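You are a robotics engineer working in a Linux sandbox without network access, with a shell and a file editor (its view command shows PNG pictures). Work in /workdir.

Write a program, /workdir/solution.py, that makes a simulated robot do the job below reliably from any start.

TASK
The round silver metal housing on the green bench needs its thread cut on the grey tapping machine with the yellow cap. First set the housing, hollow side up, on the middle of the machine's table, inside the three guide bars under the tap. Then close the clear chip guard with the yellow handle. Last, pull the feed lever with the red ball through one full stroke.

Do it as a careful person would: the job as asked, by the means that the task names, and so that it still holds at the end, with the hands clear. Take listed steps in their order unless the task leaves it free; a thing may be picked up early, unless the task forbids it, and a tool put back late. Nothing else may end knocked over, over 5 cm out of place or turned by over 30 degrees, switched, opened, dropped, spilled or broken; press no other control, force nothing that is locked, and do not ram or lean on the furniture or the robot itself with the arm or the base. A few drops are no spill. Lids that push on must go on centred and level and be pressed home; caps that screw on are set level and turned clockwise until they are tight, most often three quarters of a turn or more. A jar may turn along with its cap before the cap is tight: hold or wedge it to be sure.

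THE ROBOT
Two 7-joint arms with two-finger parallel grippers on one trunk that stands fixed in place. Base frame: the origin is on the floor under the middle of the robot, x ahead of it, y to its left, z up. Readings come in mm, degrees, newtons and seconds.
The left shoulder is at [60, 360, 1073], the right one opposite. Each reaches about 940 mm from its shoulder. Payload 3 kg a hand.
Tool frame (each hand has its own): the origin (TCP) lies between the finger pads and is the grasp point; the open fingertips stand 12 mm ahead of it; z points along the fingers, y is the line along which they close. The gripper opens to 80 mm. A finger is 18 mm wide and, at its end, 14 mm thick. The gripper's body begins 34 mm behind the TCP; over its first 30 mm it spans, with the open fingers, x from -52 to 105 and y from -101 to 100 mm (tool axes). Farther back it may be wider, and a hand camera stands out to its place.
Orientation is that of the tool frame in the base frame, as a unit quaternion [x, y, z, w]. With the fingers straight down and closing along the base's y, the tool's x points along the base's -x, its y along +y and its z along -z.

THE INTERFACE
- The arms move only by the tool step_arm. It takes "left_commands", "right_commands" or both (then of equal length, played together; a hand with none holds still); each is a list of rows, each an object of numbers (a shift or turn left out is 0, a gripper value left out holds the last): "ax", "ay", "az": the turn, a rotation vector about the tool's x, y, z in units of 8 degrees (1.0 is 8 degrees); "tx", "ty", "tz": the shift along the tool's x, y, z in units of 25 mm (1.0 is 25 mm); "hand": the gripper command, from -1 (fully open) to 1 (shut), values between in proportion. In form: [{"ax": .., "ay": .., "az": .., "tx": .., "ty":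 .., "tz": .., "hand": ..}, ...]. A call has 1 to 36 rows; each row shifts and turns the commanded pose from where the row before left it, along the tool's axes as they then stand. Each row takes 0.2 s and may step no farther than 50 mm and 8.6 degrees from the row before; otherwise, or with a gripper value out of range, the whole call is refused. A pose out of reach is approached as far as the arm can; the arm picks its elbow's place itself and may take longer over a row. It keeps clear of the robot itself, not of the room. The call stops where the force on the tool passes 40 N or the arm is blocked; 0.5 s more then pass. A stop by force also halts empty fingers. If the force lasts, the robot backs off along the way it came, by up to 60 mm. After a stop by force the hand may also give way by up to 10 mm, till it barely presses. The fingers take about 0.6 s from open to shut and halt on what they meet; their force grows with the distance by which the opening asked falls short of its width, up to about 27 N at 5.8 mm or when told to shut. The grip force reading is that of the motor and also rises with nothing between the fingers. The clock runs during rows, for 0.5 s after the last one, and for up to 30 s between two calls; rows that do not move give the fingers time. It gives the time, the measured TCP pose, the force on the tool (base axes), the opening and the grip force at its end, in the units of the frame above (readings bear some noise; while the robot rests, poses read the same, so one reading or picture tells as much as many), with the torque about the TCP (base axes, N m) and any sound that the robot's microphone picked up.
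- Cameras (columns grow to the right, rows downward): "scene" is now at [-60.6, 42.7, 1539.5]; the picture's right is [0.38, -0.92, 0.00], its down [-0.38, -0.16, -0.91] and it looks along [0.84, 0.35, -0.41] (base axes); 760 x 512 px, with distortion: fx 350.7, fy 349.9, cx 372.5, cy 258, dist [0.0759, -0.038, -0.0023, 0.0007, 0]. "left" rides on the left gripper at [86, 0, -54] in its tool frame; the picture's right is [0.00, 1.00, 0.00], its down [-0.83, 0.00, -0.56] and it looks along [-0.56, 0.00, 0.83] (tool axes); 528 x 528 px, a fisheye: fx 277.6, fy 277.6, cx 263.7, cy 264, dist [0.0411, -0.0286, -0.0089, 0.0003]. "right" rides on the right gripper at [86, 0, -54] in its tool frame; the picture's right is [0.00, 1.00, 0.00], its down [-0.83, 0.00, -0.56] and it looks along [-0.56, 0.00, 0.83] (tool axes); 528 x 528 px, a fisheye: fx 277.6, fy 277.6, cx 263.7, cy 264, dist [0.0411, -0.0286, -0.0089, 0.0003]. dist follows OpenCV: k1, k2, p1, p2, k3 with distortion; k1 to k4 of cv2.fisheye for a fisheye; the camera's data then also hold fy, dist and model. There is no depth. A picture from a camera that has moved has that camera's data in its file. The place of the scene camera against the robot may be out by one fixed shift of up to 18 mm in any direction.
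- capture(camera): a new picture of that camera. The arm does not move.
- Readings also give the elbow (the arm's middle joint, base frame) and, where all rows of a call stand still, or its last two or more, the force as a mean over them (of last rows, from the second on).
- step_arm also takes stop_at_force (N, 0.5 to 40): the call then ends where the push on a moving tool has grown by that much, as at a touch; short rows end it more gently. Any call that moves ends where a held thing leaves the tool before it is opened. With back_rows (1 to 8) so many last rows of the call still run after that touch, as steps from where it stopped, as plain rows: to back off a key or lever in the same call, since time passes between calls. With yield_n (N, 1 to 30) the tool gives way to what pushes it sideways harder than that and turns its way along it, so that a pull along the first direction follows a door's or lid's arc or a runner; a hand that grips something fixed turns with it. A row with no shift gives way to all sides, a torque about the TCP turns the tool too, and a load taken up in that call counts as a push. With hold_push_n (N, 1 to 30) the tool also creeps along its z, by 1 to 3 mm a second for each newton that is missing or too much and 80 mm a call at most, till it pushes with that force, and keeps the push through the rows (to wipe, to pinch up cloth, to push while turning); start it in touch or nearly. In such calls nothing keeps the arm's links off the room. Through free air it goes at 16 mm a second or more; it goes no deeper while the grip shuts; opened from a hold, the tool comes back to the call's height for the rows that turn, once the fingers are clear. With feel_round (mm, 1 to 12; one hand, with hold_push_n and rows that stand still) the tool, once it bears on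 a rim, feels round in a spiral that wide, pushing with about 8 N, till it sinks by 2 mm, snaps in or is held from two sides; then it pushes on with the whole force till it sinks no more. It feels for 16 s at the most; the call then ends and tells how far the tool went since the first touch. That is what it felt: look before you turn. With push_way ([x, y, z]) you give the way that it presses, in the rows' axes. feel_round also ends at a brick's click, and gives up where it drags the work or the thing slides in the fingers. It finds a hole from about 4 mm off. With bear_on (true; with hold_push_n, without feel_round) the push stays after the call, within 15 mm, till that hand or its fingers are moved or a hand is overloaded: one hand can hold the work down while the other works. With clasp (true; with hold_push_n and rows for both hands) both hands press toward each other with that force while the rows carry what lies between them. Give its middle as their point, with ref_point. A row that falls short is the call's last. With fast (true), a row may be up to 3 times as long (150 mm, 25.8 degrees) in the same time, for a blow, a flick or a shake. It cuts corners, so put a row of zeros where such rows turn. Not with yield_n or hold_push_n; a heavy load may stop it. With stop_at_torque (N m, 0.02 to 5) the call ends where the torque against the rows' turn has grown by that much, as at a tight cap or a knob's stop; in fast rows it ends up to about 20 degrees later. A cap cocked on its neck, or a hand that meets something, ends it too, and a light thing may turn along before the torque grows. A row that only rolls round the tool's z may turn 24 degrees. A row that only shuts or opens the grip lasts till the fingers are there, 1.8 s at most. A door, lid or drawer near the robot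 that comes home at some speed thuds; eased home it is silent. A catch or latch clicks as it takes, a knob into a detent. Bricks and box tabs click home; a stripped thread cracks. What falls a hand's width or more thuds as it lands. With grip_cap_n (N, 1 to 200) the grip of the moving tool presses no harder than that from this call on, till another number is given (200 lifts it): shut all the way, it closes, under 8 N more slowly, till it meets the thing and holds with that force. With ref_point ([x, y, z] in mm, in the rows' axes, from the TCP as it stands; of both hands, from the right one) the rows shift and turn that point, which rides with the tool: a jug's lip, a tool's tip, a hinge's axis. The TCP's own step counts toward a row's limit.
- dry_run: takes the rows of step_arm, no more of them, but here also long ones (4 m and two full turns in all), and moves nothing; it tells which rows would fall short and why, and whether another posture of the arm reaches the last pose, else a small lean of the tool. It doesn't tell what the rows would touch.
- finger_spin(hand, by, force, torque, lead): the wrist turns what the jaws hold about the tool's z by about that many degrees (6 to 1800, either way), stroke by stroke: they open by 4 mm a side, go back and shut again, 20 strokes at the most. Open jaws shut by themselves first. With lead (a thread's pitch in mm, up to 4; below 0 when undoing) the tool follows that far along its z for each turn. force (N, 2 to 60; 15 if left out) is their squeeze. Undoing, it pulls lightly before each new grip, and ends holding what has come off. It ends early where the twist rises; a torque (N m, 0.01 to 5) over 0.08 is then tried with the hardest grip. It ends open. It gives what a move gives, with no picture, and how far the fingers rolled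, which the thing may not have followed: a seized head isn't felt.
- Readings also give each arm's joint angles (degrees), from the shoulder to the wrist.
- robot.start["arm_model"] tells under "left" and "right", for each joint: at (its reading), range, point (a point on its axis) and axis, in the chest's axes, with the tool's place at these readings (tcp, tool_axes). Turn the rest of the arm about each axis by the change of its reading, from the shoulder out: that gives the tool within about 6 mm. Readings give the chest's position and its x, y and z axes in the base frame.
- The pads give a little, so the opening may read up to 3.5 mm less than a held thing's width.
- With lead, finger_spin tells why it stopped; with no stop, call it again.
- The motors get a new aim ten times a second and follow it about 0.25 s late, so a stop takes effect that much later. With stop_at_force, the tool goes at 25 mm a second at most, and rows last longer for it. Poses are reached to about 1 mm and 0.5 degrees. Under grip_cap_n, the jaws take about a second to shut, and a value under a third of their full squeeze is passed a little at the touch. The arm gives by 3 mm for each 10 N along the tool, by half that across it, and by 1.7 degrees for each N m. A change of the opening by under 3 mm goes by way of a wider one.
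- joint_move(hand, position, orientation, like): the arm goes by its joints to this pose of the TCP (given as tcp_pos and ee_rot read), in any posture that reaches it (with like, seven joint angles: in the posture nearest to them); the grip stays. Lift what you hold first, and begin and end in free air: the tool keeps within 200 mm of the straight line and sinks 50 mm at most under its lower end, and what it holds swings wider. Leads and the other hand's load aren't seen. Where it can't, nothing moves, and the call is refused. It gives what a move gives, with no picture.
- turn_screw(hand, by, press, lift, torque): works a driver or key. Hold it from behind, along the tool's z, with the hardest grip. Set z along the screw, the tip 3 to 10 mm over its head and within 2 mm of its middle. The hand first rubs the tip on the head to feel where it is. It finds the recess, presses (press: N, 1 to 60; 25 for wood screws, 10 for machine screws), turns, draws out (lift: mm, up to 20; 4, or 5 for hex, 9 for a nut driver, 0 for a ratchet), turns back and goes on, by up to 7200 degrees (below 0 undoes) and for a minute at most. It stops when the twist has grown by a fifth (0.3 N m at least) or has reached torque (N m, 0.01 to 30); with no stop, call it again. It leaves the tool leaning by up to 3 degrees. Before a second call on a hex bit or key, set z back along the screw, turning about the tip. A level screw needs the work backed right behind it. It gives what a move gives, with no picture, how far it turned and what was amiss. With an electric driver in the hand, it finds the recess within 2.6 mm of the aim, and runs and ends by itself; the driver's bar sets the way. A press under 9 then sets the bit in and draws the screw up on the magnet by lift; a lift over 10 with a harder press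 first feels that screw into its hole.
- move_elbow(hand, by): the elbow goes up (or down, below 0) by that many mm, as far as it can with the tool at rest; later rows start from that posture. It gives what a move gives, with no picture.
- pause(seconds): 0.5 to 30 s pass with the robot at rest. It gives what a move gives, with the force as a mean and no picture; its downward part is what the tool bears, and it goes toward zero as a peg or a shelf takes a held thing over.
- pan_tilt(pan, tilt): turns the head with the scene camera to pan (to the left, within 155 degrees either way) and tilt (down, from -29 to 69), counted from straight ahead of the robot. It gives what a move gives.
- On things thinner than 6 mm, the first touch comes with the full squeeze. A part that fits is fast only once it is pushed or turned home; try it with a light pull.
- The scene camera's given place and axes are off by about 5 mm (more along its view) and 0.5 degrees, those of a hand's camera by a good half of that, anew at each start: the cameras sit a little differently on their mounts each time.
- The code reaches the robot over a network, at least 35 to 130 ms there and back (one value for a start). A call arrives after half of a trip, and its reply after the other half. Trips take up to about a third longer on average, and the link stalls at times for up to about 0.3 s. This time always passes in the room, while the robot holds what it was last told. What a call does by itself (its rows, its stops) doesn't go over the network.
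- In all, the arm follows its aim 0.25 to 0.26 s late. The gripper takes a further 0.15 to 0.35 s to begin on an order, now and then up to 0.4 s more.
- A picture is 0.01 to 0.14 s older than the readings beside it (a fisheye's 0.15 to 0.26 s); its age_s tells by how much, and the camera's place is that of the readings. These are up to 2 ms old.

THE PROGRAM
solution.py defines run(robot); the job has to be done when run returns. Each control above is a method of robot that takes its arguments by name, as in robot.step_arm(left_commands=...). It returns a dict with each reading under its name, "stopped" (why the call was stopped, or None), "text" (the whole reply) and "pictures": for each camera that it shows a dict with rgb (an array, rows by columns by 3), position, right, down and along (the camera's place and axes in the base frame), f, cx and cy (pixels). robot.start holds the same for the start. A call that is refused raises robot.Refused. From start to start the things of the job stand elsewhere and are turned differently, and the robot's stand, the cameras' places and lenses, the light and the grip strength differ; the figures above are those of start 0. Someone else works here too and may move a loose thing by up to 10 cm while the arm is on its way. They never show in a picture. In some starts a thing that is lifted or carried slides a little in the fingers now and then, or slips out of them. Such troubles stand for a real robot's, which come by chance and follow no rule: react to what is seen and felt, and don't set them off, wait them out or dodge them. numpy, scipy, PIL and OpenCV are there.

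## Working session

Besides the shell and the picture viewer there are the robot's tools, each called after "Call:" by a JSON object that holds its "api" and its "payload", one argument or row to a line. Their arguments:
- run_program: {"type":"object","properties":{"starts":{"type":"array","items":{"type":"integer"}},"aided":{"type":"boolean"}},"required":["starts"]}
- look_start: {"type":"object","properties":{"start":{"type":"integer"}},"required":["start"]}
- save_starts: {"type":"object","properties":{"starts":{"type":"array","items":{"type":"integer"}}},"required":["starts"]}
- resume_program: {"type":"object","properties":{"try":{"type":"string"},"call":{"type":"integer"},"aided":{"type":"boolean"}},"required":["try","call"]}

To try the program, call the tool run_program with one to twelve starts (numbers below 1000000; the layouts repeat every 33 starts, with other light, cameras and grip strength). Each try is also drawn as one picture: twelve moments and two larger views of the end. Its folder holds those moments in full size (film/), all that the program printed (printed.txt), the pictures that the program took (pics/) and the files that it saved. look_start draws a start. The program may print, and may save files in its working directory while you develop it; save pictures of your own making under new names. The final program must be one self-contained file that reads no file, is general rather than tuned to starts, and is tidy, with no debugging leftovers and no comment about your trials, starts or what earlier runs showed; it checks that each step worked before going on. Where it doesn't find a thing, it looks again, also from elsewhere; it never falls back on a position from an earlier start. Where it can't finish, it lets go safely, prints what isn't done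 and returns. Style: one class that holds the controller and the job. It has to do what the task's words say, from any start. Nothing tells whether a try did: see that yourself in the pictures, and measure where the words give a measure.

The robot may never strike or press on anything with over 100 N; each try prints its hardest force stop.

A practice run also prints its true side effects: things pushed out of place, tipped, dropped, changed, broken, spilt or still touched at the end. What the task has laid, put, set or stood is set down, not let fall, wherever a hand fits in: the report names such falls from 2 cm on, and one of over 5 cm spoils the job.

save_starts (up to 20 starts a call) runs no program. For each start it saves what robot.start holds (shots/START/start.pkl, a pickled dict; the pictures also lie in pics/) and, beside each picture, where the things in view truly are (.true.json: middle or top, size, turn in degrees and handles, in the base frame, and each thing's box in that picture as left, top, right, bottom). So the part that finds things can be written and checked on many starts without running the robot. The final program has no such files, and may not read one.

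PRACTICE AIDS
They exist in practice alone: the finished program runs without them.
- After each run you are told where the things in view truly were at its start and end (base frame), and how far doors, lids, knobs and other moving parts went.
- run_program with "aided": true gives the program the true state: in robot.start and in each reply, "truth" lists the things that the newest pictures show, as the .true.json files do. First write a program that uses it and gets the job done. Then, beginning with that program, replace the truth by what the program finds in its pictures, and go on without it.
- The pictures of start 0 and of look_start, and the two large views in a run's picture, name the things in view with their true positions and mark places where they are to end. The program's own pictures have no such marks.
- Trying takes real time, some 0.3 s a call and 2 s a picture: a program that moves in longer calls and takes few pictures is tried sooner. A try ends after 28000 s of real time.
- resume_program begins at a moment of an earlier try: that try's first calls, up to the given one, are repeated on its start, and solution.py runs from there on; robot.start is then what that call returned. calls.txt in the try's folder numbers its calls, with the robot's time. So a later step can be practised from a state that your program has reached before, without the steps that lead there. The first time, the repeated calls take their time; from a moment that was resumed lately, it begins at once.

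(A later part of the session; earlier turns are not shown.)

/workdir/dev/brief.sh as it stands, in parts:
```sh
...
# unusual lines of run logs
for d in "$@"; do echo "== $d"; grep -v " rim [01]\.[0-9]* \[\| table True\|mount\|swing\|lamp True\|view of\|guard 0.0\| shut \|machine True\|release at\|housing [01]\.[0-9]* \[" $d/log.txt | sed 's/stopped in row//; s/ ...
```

```bash
cd /workdir && for s in 27 23 7; do grep "BEGIN the housing\|rim.* w 6\|STOP\|END\|failed" runs/024_start$s/log.txt | sed 's/lean 0.0 err.*tilt [01] tcp/tcp/; s/stopped in row//; s/array//g; s/the force on the tool changed\?/F/; s/ q \[.*\] dq/ dq/; s/{.*}//' | cut -c1-150; echo; done
```

```text
 13 BEGIN the housing right r8/11 hd 17>62 tilt 41 dq 1 t 38.5
 33   STOP  12 (right hand): F (([ 96.4, -50.5,  36.2]), ([ 0.5,  0.5, -3.3]))
 40 BEGIN the housing on the table right r15/6 hd -4>-4 tilt 56 dq 2 t 88.0
 43   p10 rim 1.24 [79.3 -5.1 40. ] tcp [154.3 -11.   31.4] w 65.7
 46   p11 rim 1.3 [54.4 -2.2 40. ] tcp [106.2  -5.7  32.6] w 65.8
 49   p12 rim 1.25 [21.  -0.2 40. ] tcp [72.8 -3.7 32.4] w 65.8
 52   p13 rim 1.27 [ 8.1  1.2 40. ] tcp [60.  -2.3 32.3] w 65.7
 55   p14 rim 1.28 [ 2.9 -0.2 40. ] tcp [54.8 -3.8 32.6] w 65.7
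 58   p15 rim 1.32 [-0.3 -1.  40. ] tcp [51.6 -4.4 32. ] w 65.7
 66   STOP  18 (right hand): F (([106.2,   0.5, 159. ]), ([0.9, 0.8, 0.1]))
115 END trueH [-1. -1. 40.] lug 95 tilt 0  t 235.7 cpu 36

 13 BEGIN the housing right r6/17 r6/21 r6/17 r6/17 r6/21 lX lX lX hd 58>66 tilt 41 dq 1 t 58.8
 20 BEGIN the housing right r6/17 r6/21 r6/17 r6/18 r6/21 lX lX lX hd 61>66 tilt 41 dq 1 t 93.8
 40   STOP  11 (right hand): F (([ 89.6, -18.3,  35.4]), ([ 0.6,  0.5, -2.4]))
 47 BEGIN the housing on the table right r3/12 r3/16 r3/16 r3/16 r3/16 l3/16 l3/16 l3/16 hd 7>7 tilt 50 dq 2 t 162.9
 48   STOP  6 (right hand): F (([127.9,   2.5,  43.6]), ([ 0.5, -0.6,  0.6]))
 51   p12 rim 1.18 [44.8 -2.7 40. ] tcp [127.6   2.8  43.5] w 66.2
 56 BEGIN the housing on the table right r3/12 r3/16 r3/16 r3/16 r3/16 l3/16 l3/16 l3/16 hd 7>7 tilt 50 dq 0 t 187.8
 57   STOP  6 (right hand): F (([126.9,   4.1,  43.8]), ([-0.2, -0.2,  0.5]))
 60   p14 rim 1.2 [44.2 -2.5 40. ] tcp [126.7   4.4  43.8] w 66.3
 65 BEGIN the housing on the table right r3/12 r3/16 r3/16 r3/16 r3/16 l3/16 l3/16 l3/16 hd 7>7 tilt 50 dq 0 t 213.0
 66   STOP  6 (right hand): F (([128.2,   5.4,  43.6]), ([ 0.2, -0.2,  1.6]))
 69   p16 rim 1.2 [44.4 -2.3 40. ] tcp [128.1   5.5  43.7] w 66.3
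 74 BEGIN the housing on the table right r3/12 r3/16 r3/16 r3/16 r3/16 l3/16 l3/16 l3/16 hd 7>7 tilt 50 dq 1 t 237.2
 75   STOP  6 (right hand): F (([128.1,   4.5,  43.6]), ([-0. ,  0.4,  0.4]))
 78   p18 rim 1.2 [44.6 -2.6 40. ] tcp [128.1   3.4  43.7] w 66.3
 83 BEGIN the housing on the table right r3/12 r3/16 r3/16 r3/16 r3/16 l3/16 l3/16 l3/16 hd 7>7 tilt 50 dq 1 t 262.4
 84   STOP  6 (right hand): F (([127.8,   4.2,  43.8]), ([1.5, 0.5, 1.4]))
 87   p20 rim 1.2 [44.6 -2.5 40. ] tcp [127.7   4.3  43.9] w 66.3
 92 BEGIN the housing on the table right r3/12 r3/16 r3/16 r3/16 r3/16 l3/16 l3/16 l3/16 hd 7>7 tilt 50 dq 1 t 286.7
 93   STOP  6 (right hand): F (([127.9,   2.4,  43.3]), ([ 0.6, -0.9,  0.7]))
 96   p22 rim 1.16 [44.5 -2.4 40. ] tcp [127.6   2.9  43.3] w 66.3
101 BEGIN the housing on the table right r3/12 r3/16 r3/16 r3/16 r3/16 l3/16 l3/16 l3/16 hd 7>7 tilt 50 dq 1 t 310.2
102   STOP  6 (right hand): F (([127.4,   4.9,  43.8]), ([-0.2, -1.1,  1. ]))
105   p24 rim 1.22 [44.3 -2.8 40. ] tcp [127.3   5.2  43.8] w 66.3
110 BEGIN the housing on the table right r3/12 r3/16 r3/16 r3/16 r3/16 l3/16 l3/16 l3/16 hd 7>7 tilt 50 dq 1 t 335.3
111   STOP  6 (right hand): F (([126.8,   3.5,  43.7]), ([ 1.9,  0.4, -0.3]))
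114   p26 rim 1.19 [43.9 -2.5 40. ] tcp [126.7   3.7  43.7] w 66.3
120 BEGIN the housing on the table right r3/12 r3/16 r3/16 r3/16 r3/16 l3/16 l3/16 l3/16 hd 7>7 tilt 50 dq 1 t 364.3
121   STOP  6 (right hand): F (([128.6,   4.5,  43.3]), ([ 0.4, -0.3,  1. ]))
124   p28 rim 1.19 [44.1 -2.6 40. ] tcp [128.4   4.8  43.4] w 66.3
130 BEGIN the housing on the table right r3/12 r3/16 r3/16 r3/16 r3/16 l3/16 l3/16 l3/16 hd 7>7 tilt 50 dq 1 t 390.0
131   STOP  6 (right hand): F (([127.2,   4.6,  43.8]), ([0.2, 1.1, 1. ]))
134   p30 rim 1.18 [44.3 -2.  40. ] tcp [127.9   4.6  43.9] w 66.3
139 BEGIN the housing on the table right r3/12 r3/16 r3/16 r3/16 r3/16 l3/16 l3/16 l3/16 hd 7>7 tilt 50 dq 1 t 413.7
140   STOP  6 (right hand): F (([126.2,   3.9,  43.5]), ([ 0.5, -1. ,  1.2]))
143   p32 rim 1.16 [44.4 -2.6 40. ] tcp [126.3   3.9  43.6] w 66.3
148 BEGIN the housing on the table right r3/12 r3/16 r3/16 r3/16 r3/16 l3/16 l3/16 l3/16 hd 7>7 tilt 50 dq 0 t 439.0
149   STOP  6 (right hand): F (([127.9,   4.2,  43.7]), ([ 0.8, -0.8,  0.8]))
152   p34 rim 1.23 [44.3 -2.4 40. ] tcp [127.8   4.3  43.7] w 66.3
157 BEGIN the housing on the table right r3/12 r3/16 r3/16 r3/16 r3/16 l3/16 l3/16 l3/16 hd 7>7 tilt 50 dq 0 t 460.2
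158   STOP  6 (right hand): F (([129.7,   4.1,  43.4]), ([0.4, 0.6, 0.4]))
161   p36 rim 1.17 [44.7 -2.5 40. ] tcp [129.6   4.1  43.5] w 66.3
167 BEGIN the housing on the table right r3/12 r3/16 r3/16 r3/16 r3/16 l3/16 l3/16 l3/16 hd 7>7 tilt 50 dq 1 t 484.9
168   STOP  6 (right hand): F (([125.8,   4.4,  43.5]), ([ 0.2,  1.2, -0.1]))
171   p38 rim 1.22 [44.2 -2.3 40. ] tcp [125.8   4.4  43.5] w 66.3
176 BEGIN the housing on the table right r3/12 r3/16 r3/16 r3/16 r3/16 l3/16 l3/16 l3/16 hd 7>7 tilt 50 dq 1 t 506.8
177   STOP  6 (right hand): F (([129.1,   3.2,  43.7]), ([-1. , -0.5,  0.5]))
180   p40 rim 1.23 [44.5 -2.3 40. ] tcp [129.1   3.4  43.8] w 66.2
186 BEGIN the housing on the table right r3/12 r3/16 r3/16 r3/16 r3/16 l3/16 l3/16 l3/16 hd 7>7 tilt 50 dq 0 t 531.1
187   STOP  6 (right hand): F (([126.5,   4.6,  43.8]), ([-0.6,  0.9,  0.9]))
190   p42 rim 1.21 [44.4 -2.5 40. ] tcp [126.6   4.3  43.8] w 66.1
195 BEGIN the housing on the table right r3/12 r3/16 r3/16 r3/16 r3/16 l3/16 l3/16 l3/16 hd 7>7 tilt 50 dq 1 t 555.3
196   STOP  6 (right hand): F (([128. ,   4.8,  43.6]), ([0.6, 0.9, 1.3]))
199   p44 rim 1.18 [44.2 -2.3 40. ] tcp [128.    4.7  43.6] w 66.1
205 BEGIN the housing on the table right r3/12 r3/16 r3/16 r3/16 r3/16 l3/16 l3/16 l3/16 hd 7>7 tilt 50 dq 0 t 582.5
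206   STOP  6 (right hand): F (([127.7,   3.5,  43.7]), ([0.4, 0.1, 1.1]))
209   p46 rim 1.2 [44.3 -2.4 40. ] tcp [127.6   4.4  43.8] w 66.2
221 BEGIN the housing on the table right r3/16 r3/20 r3/20 r3/20 r3/20 l3/20 l3/20 l3/20 hd 7>7 tilt 56 dq 1 t 636.7
222   STOP  7 (right hand): F (([126.4,   2.5,  43.4]), ([ 0.1, -0.5, -0.5]))
225   p49 rim 1.16 [44.5 -2.3 40. ] tcp [126.2   1.6  43.2] w 66.2
230 BEGIN the housing on the table right r3/16 r3/20 r3/20 r3/20 r3/20 l3/20 l3/20 l3/20 hd 7>7 tilt 56 dq 0 t 661.8
231   STOP  7 (right hand): F (([124. ,   6. ,  43.1]), ([-0.6,  0.3,  0.1]))
234   p51 rim 1.18 [44.4 -1.8 40. ] tcp [123.9   6.2  43.2] w 66.2
239 BEGIN the housing on the table right r3/16 r3/20 r3/20 r3/20 r3/20 l3/20 l3/20 l3/20 hd 7>7 tilt 56 dq 0 t 686.6
240   STOP  7 (right hand): F (([122.9,   3. ,  43.2]), ([-0.7, -0.3, -0.8]))
243   p53 rim 1.16 [44.5 -2.6 40. ] tcp [122.9   3.1  43.3] w 66.2
248 BEGIN the housing on the table right r2/16 r2/20 r2/20 r2/20 r2/20 l2/20 l2/20 l2/20 hd 7>7 tilt 56 dq 0 t 713.8
249   STOP  7 (right hand): F (([126.4,   3.3,  43. ]), ([ 0.9, -1.2,  0.4]))
252   p55 rim 1.13 [44.5 -2.7 40. ] tcp [126.3   3.6  43. ] w 66.2
257 BEGIN the housing on the table right r2/16 r2/20 r2/20 r2/20 r2/20 l2/20 l2/20 l2/20 hd 7>7 tilt 56 dq 0 t 738.7
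258   STOP  7 (right hand): F (([122.2,   4.2,  42.9]), ([0.1, 0.6, 0.9]))
261   p57 rim 1.16 [44.3 -2.6 40. ] tcp [122.2   4.1  42.9] w 66.1
266 BEGIN the housing on the table right r2/16 r2/20 r2/20 r2/20 r2/20 l2/20 l2/20 l2/20 hd 7>7 tilt 56 dq 1 t 763.0
267   STOP  7 (right hand): F (([123.3,   4.1,  43.3]), ([-1.7, -0.3,  0.5]))
270   p59 rim 1.19 [44.  -2.9 40. ] tcp [123.3   4.1  43.3] w 66.1
275 BEGIN the housing on the table right r2/16 r2/20 r2/20 r2/20 r2/20 l2/20 l2/20 l2/20 hd 7>7 tilt 56 dq 1 t 786.4
276   STOP  7 (right hand): F (([125.9,   3.4,  43.2]), ([0.9, 0.4, 1.1]))
279   p61 rim 1.16 [44.5 -2.7 40. ] tcp [125.8   3.5  43.2] w 66.2
284 BEGIN the housing on the table right r3/16 r3/20 r3/20 r3/20 r3/20 l3/20 l3/20 l3/20 hd 7>7 tilt 56 dq 0 t 812.3
285   STOP  7 (right hand): F (([122. ,   3.4,  43.2]), ([ 0.5,  0.4, -0.5]))
288   p63 rim 1.21 [44.2 -2.4 40. ] tcp [122.    2.6  43.3] w 66.2
293 BEGIN the housing on the table right r2/16 r2/20 r2/20 r2/20 r2/20 l2/20 l2/20 l2/20 hd 7>7 tilt 56 dq 1 t 834.4
294   STOP  7 (right hand): F (([125. ,   2.9,  42.9]), ([ 1. , -0.2,  0.2]))
297   p65 rim 1.17 [44.5 -2.3 40. ] tcp [125.2   4.1  43. ] w 66.1
302 BEGIN the housing on the table right r2/16 r2/20 r2/20 r2/20 r2/20 l2/20 l2/20 l2/20 hd 7>7 tilt 56 dq 1 t 856.9
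303   STOP  7 (right hand): F (([124.1,   3.5,  43.2]), ([ 0.2, -0.3,  0.7]))
306   p67 rim 1.19 [44.6 -2.6 40. ] tcp [124.1   3.6  43.3] w 66.2
311 BEGIN the housing on the table right r2/16 r2/20 r2/20 r2/20 r2/20 l2/20 l2/20 l2/20 hd 7>7 tilt 56 dq 0 t 879.0
312   STOP  7 (right hand): F (([124.2,   3.3,  43.2]), ([ 0.3, -0.2,  0.9]))
315   p69 rim 1.16 [44.4 -2.6 40. ] tcp [124.1   3.5  43.3] w 66.2
320 BEGIN the housing on the table right r3/16 r3/20 r3/20 r3/20 r3/20 l3/20 l3/20 l3/20 hd 7>7 tilt 56 dq 1 t 901.8
321   STOP  7 (right hand): F (([124.7,   3.5,  43.1]), ([-1. ,  0.2,  1.7]))
324   p71 rim 1.16 [44.4 -2.2 40. ] tcp [124.9   3.7  43.2] w 66.2
329 BEGIN the housing on the table right r2/16 r2/20 r2/20 r2/20 r2/20 l2/20 l2/20 l2/20 hd 7>7 tilt 56 dq 0 t 929.1
330   STOP  7 (right hand): F (([123.4,   4.1,  43.1]), ([ 0.1, -0. ,  0.6]))
333   p73 rim 1.16 [44.2 -2.6 40. ] tcp [123.6   3.7  43.1] w 66.1
338 BEGIN the housing on the table right r2/16 r2/20 r2/20 r2/20 r2/20 l2/20 l2/20 l2/20 hd 7>7 tilt 56 dq 0 t 957.0
339   STOP  7 (right hand): F (([125. ,   4. ,  43.1]), ([0.2, 1.4, 0.2]))
342   p75 rim 1.18 [44.2 -2.6 40. ] tcp [124.    4.1  43.2] w 66.2
347 BEGIN the housing on the table right r2/16 r2/20 r2/20 r2/20 r2/20 l2/20 l2/20 l2/20 hd 7>7 tilt 56 dq 1 t 981.3
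348   STOP  7 (right hand): F (([125.4,   2.5,  42.9]), ([-0.3,  0.3,  0.6]))
351   p77 rim 1.17 [44.4 -2.7 40. ] tcp [125.4   2.5  43. ] w 66.2
356 BEGIN the housing on the table right r3/16 r3/20 r3/20 r3/20 r3/20 l3/20 l3/20 l3/20 hd 7>7 tilt 56 dq 0 t 1005.2
357   STOP  7 (right hand): F (([123.8,   4.9,  43. ]), ([1.1, 0. , 0.7]))
360   p79 rim 1.18 [44.7 -2.5 40. ] tcp [123.8   4.9  43. ] w 66.2
365 BEGIN the housing on the table right r2/16 r2/20 r2/20 r2/20 r2/20 l2/20 l2/20 l2/20 hd 7>7 tilt 56 dq 1 t 1029.0
366   STOP  7 (right hand): F (([123.9,   3.2,  42.9]), ([-0.4,  0. ,  1.1]))
369   p81 rim 1.15 [44.6 -2.6 40. ] tcp [123.7   3.6  43. ] w 66.2
374 BEGIN the housing on the table right r2/16 r2/20 r2/20 r2/20 r2/20 l2/20 l2/20 l2/20 hd 7>7 tilt 56 dq 0 t 1051.9
375   STOP  7 (right hand): F (([123.8,   3.5,  43.3]), ([ 0.5, -0.3,  0. ]))
378   p83 rim 1.19 [44.2 -2.3 40. ] tcp [123.7   3.7  43.3] w 66.2
383 BEGIN the housing on the table right r3/16 r3/20 r3/20 r3/20 r3/20 l3/20 l3/20 l3/20 hd 7>7 tilt 56 dq 1 t 1073.6
384   STOP  7 (right hand): F (([124.6,   3.3,  43.1]), ([0.1, 0.2, 0.2]))
387   p85 rim 1.18 [44.1 -2.2 40. ] tcp [124.4   3.7  43.2] w 66.2
392 BEGIN the housing on the table right r3/16 r3/20 r3/20 r3/20 r3/20 l3/20 l3/20 l3/20 hd 7>7 tilt 56 dq 1 t 1096.3
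393   STOP  7 (right hand): F (([124.1,   4.3,  43.3]), ([ 0.8, -0.2, -0.2]))
396   p87 rim 1.16 [44.3 -2.  40. ] tcp [124.1   4.3  43.4] w 66.2
399 END trueH [44. -2. 40.] lug 39 tilt 0  t 1113.2 cpu 593

 13 BEGIN the housing right r8/22 hd 6>-12 tilt 41 dq 1 t 37.8
 33   STOP  11 (right hand): F (([98.7, 43.9, 36.4]), ([ 0.7,  0.4, -2.2]))
 40 BEGIN the housing on the table right r4/2 r6/8 r6/8 r4/6 r6/8 lX lX lX hd 0>0 tilt 50 dq 1 t 103.1
 41   STOP  6 (right hand): F (([163.7,   0.5,  43.8]), ([-0.3, -1. ,  0.8]))
 44   p10 rim 1.16 [80.4  0.6 40. ] tcp [163.7   0.7  43.9] w 66.4
 49 BEGIN the housing on the table right r3/2 r6/8 r6/8 r3/6 r6/8 lX lX lX hd 0>0 tilt 50 dq 1 t 134.4
 50   STOP  6 (right hand): F (([162.3,   1.3,  43.6]), ([0.2, 0.2, 0.2]))
 53   p12 rim 1.17 [80.3  0.2 40. ] tcp [162.3   1.1  43.6] w 66.3
 58 BEGIN the housing on the table right r4/2 r6/8 r6/8 r4/6 r6/8 lX lX lX hd 0>0 tilt 50 dq 1 t 159.8
 59   STOP  6 (right hand): F (([164.9,   0.9,  43.7]), ([ 0.3, -0.5,  0.3]))
 62   p14 rim 1.14 [79.8  0.3 40. ] tcp [164.6   0.   43.9] w 66.6
 68 BEGIN the housing on the table right r3/2 r5/8 r5/8 r3/6 r5/8 lX lX lX hd -0>-0 tilt 50 dq 1 t 188.1
 69   STOP  6 (right hand): F (([164. ,  -1. ,  43.4]), ([-0.1,  0.3,  0.1]))
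 72   p16 rim 1.17 [80.1  0.3 40. ] tcp [164.   -1.   43.5] w 66.6
 77 BEGIN the housing on the table right r4/2 r6/8 r6/8 r4/6 r6/8 lX lX lX hd 0>0 tilt 50 dq 1 t 214.3
 78   STOP  6 (right hand): F (([162.3,   0.2,  43.4]), ([ 0.1, -0.6, -0.2]))
 81   p18 rim 1.16 [79.8  0.  40. ] tcp [162.4   0.6  43.5] w 66.6
 86 BEGIN the housing on the table right r3/2 r5/8 r5/8 r3/6 r5/8 lX lX lX hd 0>0 tilt 50 dq 1 t 239.5
 87   STOP  6 (right hand): F (([163.7,   0. ,  43.5]), ([0.4, 0.3, 0.4]))
 90   p20 rim 1.14 [80.3  0.  40. ] tcp [163.7   0.3  43.6] w 66.6
 95 BEGIN the housing on the table right r3/0 r3/0 r3/0 r3/4 r3/0 lX lX lX hd 0>0 tilt 56 dq 0 t 263.6
 96   STOP  6 (right hand): F (([164. ,   0.6,  43. ]), ([ 0.3, -0.8,  0.5]))
 99   p22 rim 1.14 [80.   0.3 40. ] tcp [163.9   0.8  43.1] w 66.6
104 BEGIN the housing on the table right r3/0 r3/0 r3/0 r3/4 r3/0 lX lX lX hd 0>0 tilt 56 dq 1 t 286.0
105   STOP  6 (right hand): F (([162.1,  -0.9,  43.1]), ([0.2, 1. , 1.2]))
108   p24 rim 1.15 [79.5 -0.1 40. ] tcp [162.   -0.2  43.1] w 66.3
113 BEGIN the housing on the table right r3/0 r3/0 r3/0 r3/4 r3/0 lX lX lX hd -0>-0 tilt 56 dq 0 t 309.0
114   STOP  6 (right hand): F (([163. ,  -0.6,  43.2]), ([ 0. , -0.1,  2. ]))
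117   p26 rim 1.16 [79.4 -0.2 40. ] tcp [163.   -0.6  43.3] w 66.4
122 BEGIN the housing on the table right r4/2 r6/8 r6/8 r4/6 r6/8 lX lX lX hd 0>0 tilt 50 dq 1 t 334.6
123   STOP  6 (right hand): F (([162.9,   1.7,  43.8]), ([-0.3, -0.1,  1. ]))
126   p28 rim 1.14 [79.7  0.3 40. ] tcp [162.9   1.7  43.8] w 66.2
132 BEGIN the housing on the table right r3/2 r5/8 r5/8 r3/6 r5/8 lX lX lX hd -0>-0 tilt 50 dq 0 t 363.1
133   STOP  6 (right hand): F (([162.7,  -1.3,  43.8]), ([ 0.4, -0.6,  0.6]))
136   p30 rim 1.15 [79.5  0.5 40. ] tcp [162.6  -1.   43.8] w 66.3
141 BEGIN the housing on the table right r4/2 r6/8 r6/8 r4/6 r6/8 lX lX lX hd 0>0 tilt 50 dq 0 t 388.1
142   STOP  6 (right hand): F (([164.5,   0.1,  43.6]), ([0.5, 0.6, 0.7]))
145   p32 rim 1.14 [79.6  0.2 40. ] tcp [164.5   0.2  43.7] w 66.3
151 BEGIN the housing on the table right r3/2 r5/8 r5/8 r3/6 r5/8 lX lX lX hd -0>-0 tilt 50 dq 0 t 414.0
152   STOP  6 (right hand): F (([163.5,  -0.2,  43.9]), ([-0.1, -0. ,  0.3]))
155   p34 rim 1.15 [80.   0.5 40. ] tcp [163.5  -0.   44. ] w 66.3
160 BEGIN the housing on the table right r3/0 r3/0 r3/0 r3/4 r3/0 lX lX lX hd 0>0 tilt 56 dq 0 t 439.0
161   STOP  6 (right hand): F (([162.2,   0.9,  43.1]), ([ 0.1, -0.1, -0.5]))
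164   p36 rim 1.14 [79.6  0.1 40. ] tcp [162.2   0.9  43.2] w 66.3
169 BEGIN the housing on the table right r8/6 hd 0>0 tilt 56 dq 0 t 452.2
170   STOP  7 (right hand): F (([160.3,  -0.5,  43.3]), ([-0.6,  0.2,  1.8]))
173   p38 rim 1.15 [80.1  0.6 40. ] tcp [160.2   0.4  43.2] w 66.3
178 BEGIN the housing on the table right r8/6 hd 0>0 tilt 56 dq 1 t 465.8
179   STOP  7 (right hand): F (([160.3,  -0.1,  43.2]), ([ 1. , -0.7,  0.5]))
182   p40 rim 1.13 [79.6  0.2 40. ] tcp [160.3   0.   43.2] w 66.4
187 BEGIN the housing on the table right r8/6 hd 0>0 tilt 56 dq 0 t 479.9
188   STOP  7 (right hand): F (([160.9,   0.3,  43. ]), ([0.7, 0.7, 0.6]))
191   p42 rim 1.15 [80.5  0.4 40. ] tcp [160.8   0.6  43.1] w 66.3
196 BEGIN the housing on the table right r4/2 r6/8 r6/8 r4/6 r6/8 lX lX lX hd 0>0 tilt 50 dq 1 t 501.8
197   STOP  6 (right hand): F (([161.7,   0.6,  43.4]), ([-0.1, -0.2,  0.2]))
200   p44 rim 1.15 [79.5  0.5 40. ] tcp [161.7   0.8  43.4] w 66.3
205 BEGIN the housing on the table right r3/0 r3/0 r3/0 r3/4 r3/0 lX lX lX hd -0>-0 tilt 56 dq 0 t 523.3
206   STOP  6 (right hand): F (([163. ,   0.6,  43.3]), ([0.1, 0.3, 1.2]))
209   p46 rim 1.16 [79.6 -0.1 40. ] tcp [163.1   0.5  43.3] w 66.3
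221 BEGIN the housing on the table right r3/0 r3/0 r3/0 r3/4 r3/0 lX lX lX hd -0>-0 tilt 56 dq 0 t 567.9
222   STOP  6 (right hand): F (([161.7,  -1.4,  43.1]), ([ 0. , -0.8,  1. ]))
225   p49 rim 1.13 [79.9  0.1 40. ] tcp [161.7  -1.2  43.1] w 66.3
230 BEGIN the housing on the table right r3/0 r3/0 r3/0 r3/4 r3/0 lX lX lX hd 0>0 tilt 56 dq 1 t 592.2
231   STOP  6 (right hand): F (([163.5,   0. ,  43.3]), ([-0.2,  0.2, -0.2]))
234   p51 rim 1.13 [79.6  0.2 40. ] tcp [163.8   0.9  43.3] w 66.3
239 BEGIN the housing on the table right r3/0 r3/0 r3/0 r3/4 r3/0 lX lX lX hd 0>0 tilt 56 dq 1 t 618.5
240   STOP  6 (right hand): F (([162.7,  -1. ,  43. ]), ([-0.4,  0.4,  0.9]))
243   p53 rim 1.15 [79.6 -0.1 40. ] tcp [162.7  -1.   43.1] w 66.3
248 BEGIN the housing on the table right r3/0 r3/0 r3/0 r3/4 r3/0 lX lX lX hd 0>0 tilt 56 dq 0 t 641.5
249   STOP  6 (right hand): F (([162. ,   1.5,  43.2]), ([ 0.2,  0.3, -0.1]))
252   p55 rim 1.13 [79.7 -0.1 40. ] tcp [161.9   1.7  43.3] w 66.3
257 BEGIN the housing on the table right r3/0 r3/0 r3/0 r3/4 r3/0 lX lX lX hd 0>0 tilt 56 dq 1 t 665.7
258   STOP  6 (right hand): F (([163. ,   0.5,  42.9]), ([0.7, 0.1, 1. ]))
261   p57 rim 1.15 [79.8  0.4 40. ] tcp [163.    0.6  43. ] w 66.3
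266 BEGIN the housing on the table right r3/0 r3/0 r3/0 r3/4 r3/0 lX lX lX hd -0>-0 tilt 56 dq 0 t 689.0
267   STOP  6 (right hand): F (([162.9,  -2.4,  43.3]), ([ 0.5, -0.7,  1.1]))
270   p59 rim 1.15 [79.4  0.2 40. ] tcp [162.9  -1.3  43.3] w 66.5
275 BEGIN the housing on the table right r3/0 r3/0 r3/0 r3/4 r3/0 lX lX lX hd -0>-0 tilt 56 dq 1 t 714.0
276   STOP  6 (right hand): F (([162. ,  -0.1,  43.1]), ([-0.6,  0.3,  0.9]))
279   p61 rim 1.15 [79.5  0.3 40. ] tcp [162.   -0.1  43.1] w 66.1
284 BEGIN the housing on the table right r3/0 r3/0 r3/0 r3/4 r3/0 lX lX lX hd 0>0 tilt 56 dq 0 t 736.9
285   STOP  6 (right hand): F (([164. ,   1.4,  43.3]), ([0.5, 0.2, 0.7]))
288   p63 rim 1.13 [79.3  0.4 40. ] tcp [164.    1.3  43.4] w 66.5
294 BEGIN the housing on the table right r3/0 r3/0 r3/0 r3/4 r3/0 lX lX lX hd -0>-0 tilt 56 dq 0 t 763.4
295   STOP  6 (right hand): F (([162. ,  -1.6,  43.2]), ([-0.1, -0.9,  0.9]))
298   p65 rim 1.15 [79.4  0.3 40. ] tcp [161.9  -1.3  43.2] w 66.5
303 BEGIN the housing on the table right r4/2 r6/8 r6/8 r4/6 r6/8 lX lX lX hd 0>0 tilt 50 dq 1 t 788.0
304   STOP  6 (right hand): F (([163.1,   0.9,  43.3]), ([1.1, 0. , 0.5]))
307   p67 rim 1.15 [79.7  0.5 40. ] tcp [163.    1.3  43.3] w 66.5
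312 BEGIN the housing on the table right r4/2 r6/8 r6/8 r4/6 r6/8 lX lX lX hd 0>0 tilt 50 dq 1 t 813.1
313   STOP  6 (right hand): F (([164.5,   0.7,  43.8]), ([-0.2, -0.5,  0. ]))
316   p69 rim 1.14 [80.1  0.3 40. ] tcp [164.5   0.6  43.8] w 66.5
321 BEGIN the housing on the table right r7/6 hd 0>0 tilt 56 dq 0 t 826.4
322   STOP  7 (right hand): F (([159.9,  -0. ,  43. ]), ([-0.9,  0.4,  0.7]))
325   p71 rim 1.14 [79.9  0.3 40. ] tcp [159.9  -0.   43. ] w 66.5
330 BEGIN the housing on the table right r4/2 r6/8 r6/8 r4/6 r6/8 lX lX lX hd 0>0 tilt 50 dq 1 t 849.3
331   STOP  6 (right hand): F (([163.2,   0.6,  44. ]), ([0.7, 0. , 1.6]))
334   p73 rim 1.17 [79.7  0.  40. ] tcp [162.4   1.8  43.9] w 66.5
339 BEGIN the housing on the table right r8/6 hd 0>0 tilt 56 dq 1 t 862.9
340   STOP  7 (right hand): F (([159.8,  -1.7,  43.4]), ([-0.2, -0.5,  0.4]))
343   p75 rim 1.14 [80.1 -0.  40. ] tcp [159.7  -1.6  43.5] w 66.1
348 BEGIN the housing on the table right r4/2 r6/8 r6/8 r4/6 r6/8 lX lX lX hd 0>0 tilt 50 dq 0 t 885.1
349   STOP  6 (right hand): F (([164.4,   1.4,  43.5]), ([0.1, 0. , 0.3]))
352   p77 rim 1.15 [79.8  0.2 40. ] tcp [164.3   1.6  43.6] w 66.1
358 BEGIN the housing on the table right r3/2 r6/8 r6/8 r3/6 r6/8 lX lX lX hd -0>-0 tilt 50 dq 1 t 912.6
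359   STOP  6 (right hand): F (([161.9,  -0.1,  43.3]), ([-0.7, -0.1,  1.7]))
362   p79 rim 1.16 [79.3  0.2 40. ] tcp [161.9  -0.1  43.3] w 66.1
367 BEGIN the housing on the table right r3/2 r6/8 r6/8 r3/6 r6/8 lX lX lX hd 0>0 tilt 50 dq 1 t 940.9
368   STOP  6 (right hand): F (([165.2,   0.2,  43.6]), ([ 0.8, -0.6,  0.7]))
371   p81 rim 1.14 [80.5 -0.1 40. ] tcp [164.5   0.2  43.8] w 66.2
377 BEGIN the housing on the table right r3/2 r6/8 r6/8 r3/6 r6/8 lX lX lX hd -0>-0 tilt 50 dq 0 t 969.7
378   STOP  6 (right hand): F (([165.7,  -1.2,  43.6]), ([0.1, 2.2, 1.5]))
381   p83 rim 1.17 [79.2  0.5 40. ] tcp [164.6  -1.   43.8] w 66.4
387 BEGIN the housing on the table right r3/2 r5/8 r5/8 r3/6 r5/8 lX lX lX hd -0>-0 tilt 50 dq 1 t 998.5
388   STOP  6 (right hand): F (([162.8,   0.9,  43.2]), ([-0.1, -0.7, -0.5]))
391   p85 rim 1.16 [80.4  0.6 40. ] tcp [162.8   0.9  43.2] w 66.4
396 BEGIN the housing on the table right r4/2 r6/8 r6/8 r4/6 r6/8 lX lX lX hd 0>0 tilt 50 dq 1 t 1020.4
397   STOP  6 (right hand): F (([163.4,  -1.2,  43.7]), ([0.9, 0.5, 0.3]))
400   p87 rim 1.13 [79.9  0.3 40. ] tcp [163.3   0.   43.8] w 66.4
403 END trueH [80.  0. 40.] lug 20 tilt 0  t 1036.4 cpu 510
```

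```bash
cd /workdir && wc -l src/*.py && cat src/a_head.py
```

```text
  278 src/a_head.py
  264 src/b_plan.py
  325 src/c_eye.py
  475 src/d_job.py
 1342 total
"""Cut the housing's thread: set it on the tapping machine, shut the guard, pull the lever.

Lengths are in mm and angles in degrees. Poses are 4 x 4 matrices. Most of the job is laid
out in the machine's frame: its origin is the middle of the table's top, x points to the
machine's front, y to the right of someone who faces it, and z up.
"""
import contextlib
import functools
import itertools

import cv2
import numpy as np
from scipy.spatial.transform import Rotation, Slerp

HANDS = {"left": 1, "right": -1}
PARKED_POSTURE = (-100.0, 57.0, 148.0, 102.0, -33.0, 128.0, -139.0)  # high, beside the trunk
WORKING_POSTURES = [(*shoulder, 120, -75, 65, -115) for shoulder in (
    *itertools.product((-85, -50, -15), (45, 75), (75, 105)), (-50, 25, 60), (-15, 25, 30))]
ELBOW_RISES = (100, 200, 290, 10)  # heights of the elbow over the shoulder, the best first
STRETCHED = 33.0  # the elbow's angle with the arm all but straight
FOLDED = 167.0  # and with the wrist about to meet the shoulder
BENT_BACK = -10.0  # the wrist's angle from which the hand is hard to get away again
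MARGIN = 2.0  # the room to ask for beyond the balls that cover the arm
STIFFNESS = 7.0  # of the arm, in newtons for each mm

# The bench and the machine.
TABLE_HEIGHT = 835.0
BENCH = -35.0
TABLE_FRONT = 100.0
GUARD_HINGE = np.array([62.0, 0.0, 230.0])
GUARD_OPEN = 100.0
HANDLE = np.array([31.7, 0.0, -84.8])  # the handle's bar, from the hinge of the shut guard
HANDLE_END = 36.0  # from the bar's middle
LEVER_PIVOT = np.array([-30.0, 70.0, 285.0])
BALL = np.array([54.9, 0.0, 204.7])  # from the pivot, with the lever at rest
BALL_RADIUS = 18.0
STROKE = np.linspace(0, 96, 17)  # the tap meets the housing a little short of the end
FREE_STROKE = 84.0
PRESSES = (11, 15, 19)  # newtons on the ball at the end of each stroke in turn
ON_LAMP = np.array([30.0, -136.0, 316.0])
OK_LAMP = np.array([30.0, -81.0, 316.0])

# Upright blocks: x from, x to, y from, y to, z from, z to, radius of the upright edges.
BENCH_TOP = (-450, 405, -1500, 1500, -80, BENCH, 0)
TABLE = (-260, TABLE_FRONT, -110, 110, BENCH, 0, 22)
LEVER = (-45, 42, 52, 88, 270, 502, 15)
FIXTURES = (
    (-4, 4, -4, 4, 95, 130, 4),  # tap
    (-21, 21, -21, 21, 128, 240, 21),  # chuck and quill
    (-220, 52, -57, 57, 235, 365, 15),  # head
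    (-125, 60, -60, 60, 362, 416, 40),  # cap
    (-220, -120, -50, 50, 0, 540, 50),  # column and motor
    (-60, 50, -268, -57, 236, 362, 0),  # control box
    (-450, 190, -1000, -378, BENCH, 420, 0),  # oven
    (-450, 172, 405, 850, BENCH, 400, 0),  # blow-off cabinet
)
GUARD = (  # from the hinge of the shut guard
    (-3, 3, -58, 58, -127, 4, 0),
    (0, 38, -45, 45, -91, -79, 0),
)
# Patches by which the machine is known from afar: colour, weight, and two corners.
PATCHES = (
    ("yellow", 2, (-105, -42, 415), (40, 42, 415)),  # cap
    ("yellow", 1, (58, -35, 374), (58, 35, 405)),
    ("yellow", -1, (58, -35, 345), (58, 35, 352)),
    ("red", 1, (23, 62, 475), (23, 78, 491)),  # ball
    ("red", 1, (30, -258, 349), (30, -70, 349)),  # control box
    ("black", 1, (30, -255, 248), (30, -70, 285)),
    ("green", -2, (-40, -100, 0), (95, 100, 0)),  # table
    ("green", -1, (105, -85, -25), (105, 85, -25)),
    ("green", 1, (122, -90, BENCH), (122, 90, BENCH)),  # the bench round it
    ("green", 1, (-20, 128, 0), (80, 128, 0)),
    ("green", 1, (-20, -128, 0), (80, -128, 0)),
)
CELL = 4  # of a plan view of the bench
COIL_RADIUS = 50.0
COIL_HEIGHT = 62.0

# The housing. Its place is the middle of its rim.
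HOUSING_RADIUS = 55.0
HOUSING_HEIGHT = 40.0
# Its edges: radius, height and number of points.
RINGS = ((54, 0, 40), (49.2, 0, 36), (27, -3.7, 24), (20.4, -3.7, 20), (2.4, -20, 8))
LUG_REACH = 60.0
WALL_RADIUS = 49.5  # where the fingers close on the wall
WALL_OPENING = 24.0
GRIP_DEPTH = 5.0  # of the TCP under the rim
# Kinds of grasp, the best first: the hand's tilts, and whether it goes the whole way to the table.
GRASPS = (((36, 28, 41), True), ((48, 54), True), ((30, 15, 0), False))
LIFT = 13.0
LANDINGS = (60, 78, 44, 30)  # how far before the table's middle to set it down, the best first
PUSH_OPENING = 66.0
PUSH_REACH = 56.0  # from the TCP to the middle of the housing that it pushes
GUIDE_PLAY = 8.0  # this near the table's middle it is inside the guide bars
CENTRED = 3.0
ATTEMPTS = 20

# The hand's camera in the tool frame.
CAMERA = np.array([86.0, 0.0, -54.0])
CAMERA_AXIS = np.array([-0.56, 0.0, 0.83])
# The outline of a fully open finger as that camera sees it: y and z on the tool's plane x = 9.
FINGER_EDGES = (((49.2, -5), (49.2, 9)), ((54.2, -5), (54.2, 9)), ((39, 9.4), (54, 9.4)),
                ((48.2, -5.9), (39.3, -14.6)), ((56, -6), (66.4, -22)), ((39.3, -15), (45, -26.5)))

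# Balls that cover the hand and wrist: x, y, z in the tool frame, and radius.
HAND_BALLS = np.array(
    [(0, y, -55, 22) for y in np.linspace(-80, 80, 7)]
    + [(0, y, -86, 30) for y in np.linspace(-72, 72, 5)]
    + [(-34, 0, -70, 20), (94, 0, -66, 21), (58, 0, -88, 12), (0, 62, -128, 30)]
    + [(0, 0, z, 48) for z in (-135, -170, -205, -240)], float)
# Balls that cover the forearm: up from the wrist, along the wrist's axis, and radius.
FOREARM_BALLS = np.array(
    [(0, 0, 55), (0, 45, 52), (0, 82, 48), (75, 88, 36), (150, 70, 40), (230, 0, 60),
     (310, 0, 68)], float)


class Unfinished(Exception):
    """The job cannot go on."""


class TappingJob:
    """The controller of the two arms, their eyes, and the job itself."""

    def __init__(self, robot):
        self.robot = robot
        self.readings = dict(robot.start)
        self.aims = {hand: self.measured_pose(hand) for hand in HANDS}
        self.random = np.random.default_rng(0)
        self.hand = None
        self.parked = True
        self.least_margin = MARGIN
        self.mounts = {}
        self.machine = np.eye(4)
        self.housing = None
        self.lugs = None
        self.grip = None
        self.coils = []
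        self.guard = GUARD_OPEN

    # ------------------------------------------------------------------ geometry

    @staticmethod
    def pose(position=(0, 0, 0), axis="z", angle=0.0):
        """A pose at a position, turned about one axis."""
        pose = np.eye(4)
        i, j = {"y": (2, 0), "z": (0, 1)}[axis]
        cos, sin = np.cos(np.radians(angle)), np.sin(np.radians(angle))
        pose[i, i], pose[i, j], pose[j, i], pose[j, j] = cos, -sin, sin, cos
        pose[:3, 3] = position
        return pose

    @staticmethod
    def carried(pose, points):
        """Points of a pose's own frame, in the frame that the pose is given in.

        With a stack of poses, it gives the points once for each.
        """
        shift = pose[:3, 3] if pose.ndim == 2 else pose[:, None, :3, 3]
        return np.asarray(points) @ np.swapaxes(pose[..., :3, :3], -1, -2) + shift

    def tool(self, position, heading, tilt):
        """A tool pose with its camera on top and its fingers closing along a level line.

        At heading 0 it faces the machine; the tilt is counted from straight down.
        """
        return self.pose(position, "z", heading + 180) @ self.pose(axis="y", angle=-tilt) \
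            @ np.diag([1.0, -1.0, -1.0, 1.0])

    @staticmethod
    def heading(tool):
        return np.degrees(np.arctan2(-tool[0, 1], tool[1, 1]))

    def backed(self, pose, distance):
        """The tool pose drawn back along its fingers."""
        return pose @ self.pose((0, 0, -distance))

    def handle_at(self, angle):
        return self.carried(self.pose(GUARD_HINGE, "y", -angle), HANDLE)

    def ball_at(self, angle):
        return self.carried(self.pose(LEVER_PIVOT, "y", angle), BALL)

    @staticmethod
    def leg(start, end):
        """The shift and the rotation vector (in the start's axes) between poses."""
        turn = np.swapaxes(start[..., :3, :3], -1, -2) @ end[..., :3, :3]
        return end[..., :3, 3] - start[..., :3, 3], Rotation.from_matrix(turn).as_rotvec()

    # ------------------------------------------------------------------ controller

    def call(self, control, **arguments):
        """Use a control of the robot and keep its readings."""
        reply = getattr(self.robot, control)(**arguments)
        self.readings.update(reply)
        return reply

    def reading(self, name):
        return np.array(self.readings[f"{self.hand}_{name}"], float)

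    def measured_pose(self, hand):
        pose = self.pose(self.readings[f"{hand}_tcp_pos"])
        pose[:3, :3] = Rotation.from_quat(self.readings[f"{hand}_ee_rot"]).as_matrix()
        return pose

    def here(self):
        """The working hand's measured pose in the machine's frame."""
        return np.linalg.inv(self.machine) @ self.measured_pose(self.hand)

    def force(self):
        """The force on the working hand at rest, in the machine's frame."""
        self.call("pause", seconds=0.5)
        return self.machine[:3, :3].T @ self.reading("ft_force")

    def play(self, rows, **options):
        """Play rows on the working hand; tell whether they all ran."""
        for first in range(0, len(rows), 36):
            commands = {f"{self.hand}_commands": rows[first:first + 36]}
            if self.call("step_arm", **commands, **options)["stopped"]:
                self.call("pause", seconds=0.5)
                self.aims[self.hand] = self.measured_pose(self.hand)
                return False
        return True

    def move(self, *poses, pace=25.0, touch=None):
        """Go straight through poses of the machine's frame; tell whether the hand got there.

        The pace is in mm a row. With touch, the move ends at a push of so many newtons.
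        """
        rows, aim = [], self.aims[self.hand]
        for goal in self.machine @ np.array(poses):
            shift, turn = self.leg(aim, goal)
            count = int(max(np.linalg.norm(shift) / pace,
                            np.degrees(np.linalg.norm(turn)) / np.clip(pace / 4, 1.5, 6))) + 1
            axes, step = aim[:3, :3], Rotation.from_rotvec(turn / count).as_matrix()
            for _ in range(count):
                row = np.concatenate([np.degrees(turn) / 8, axes.T @ shift / 25]) / count
                rows.append(dict(zip(("ax", "ay", "az", "tx", "ty", "tz"), row.tolist())))
                axes = axes @ step
            aim = goal
        rest = [{"tz": 0.0}]
        if not self.play(rows + rest, **({"stop_at_force": touch} if touch else {})):
            return False
        reached = self.measured_pose(self.hand)
        shift, turn = self.leg(reached, aim)
        miss, twist = np.linalg.norm(shift), np.degrees(np.linalg.norm(turn))
        loaded = np.linalg.norm(self.reading("ft_force")) > 8
        self.aims[self.hand] = aim if loaded or miss < 3.5 and twist < 1.5 else reached
        return miss < 12 and twist < 4

    def set_fingers(self, opening):
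        """Open the fingers to a width, or shut them with 0; give the width they came to."""
        for _ in range(3):
            ran = self.play([{"hand": 1 - opening / 40}] + [{"tz": 0.0}] * 2)
            if ran and (opening == 0 or abs(self.reading("grip_width") - opening) < 3):
                break
        return float(self.reading("grip_width"))

    def picture(self, camera):
        """A picture taken at rest, with its camera's data in the base frame."""
        self.call("pause", seconds=0.5)
        picture = dict(self.call("capture", camera=camera)["pictures"][camera])
        if camera in self.mounts:
            picture["position"] = self.carried(self.measured_pose(camera), self.mounts[camera])
        return picture

    def swing(self, hand, posture):
        """Bring an arm to a posture by its joints; tell whether it took that posture."""
        pose = self.arm(hand, np.array([posture]))[0][0]
        try:
            self.call("joint_move", hand=hand, position=pose[:3, 3].tolist(),
                      orientation=Rotation.from_matrix(pose[:3, :3]).as_quat().tolist(),
                      like=[float(angle) for angle in posture])
        except self.robot.Refused:
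            return False
        self.aims[hand] = self.measured_pose(hand)
        if np.linalg.norm((self.aims[hand] - pose)[:3, 3]) > 30:
            raise Unfinished(f"the {hand} arm was held up as it swung round")
        return np.abs(np.subtract(self.readings[f"{hand}_joint angles"], posture)).max() < 15
```

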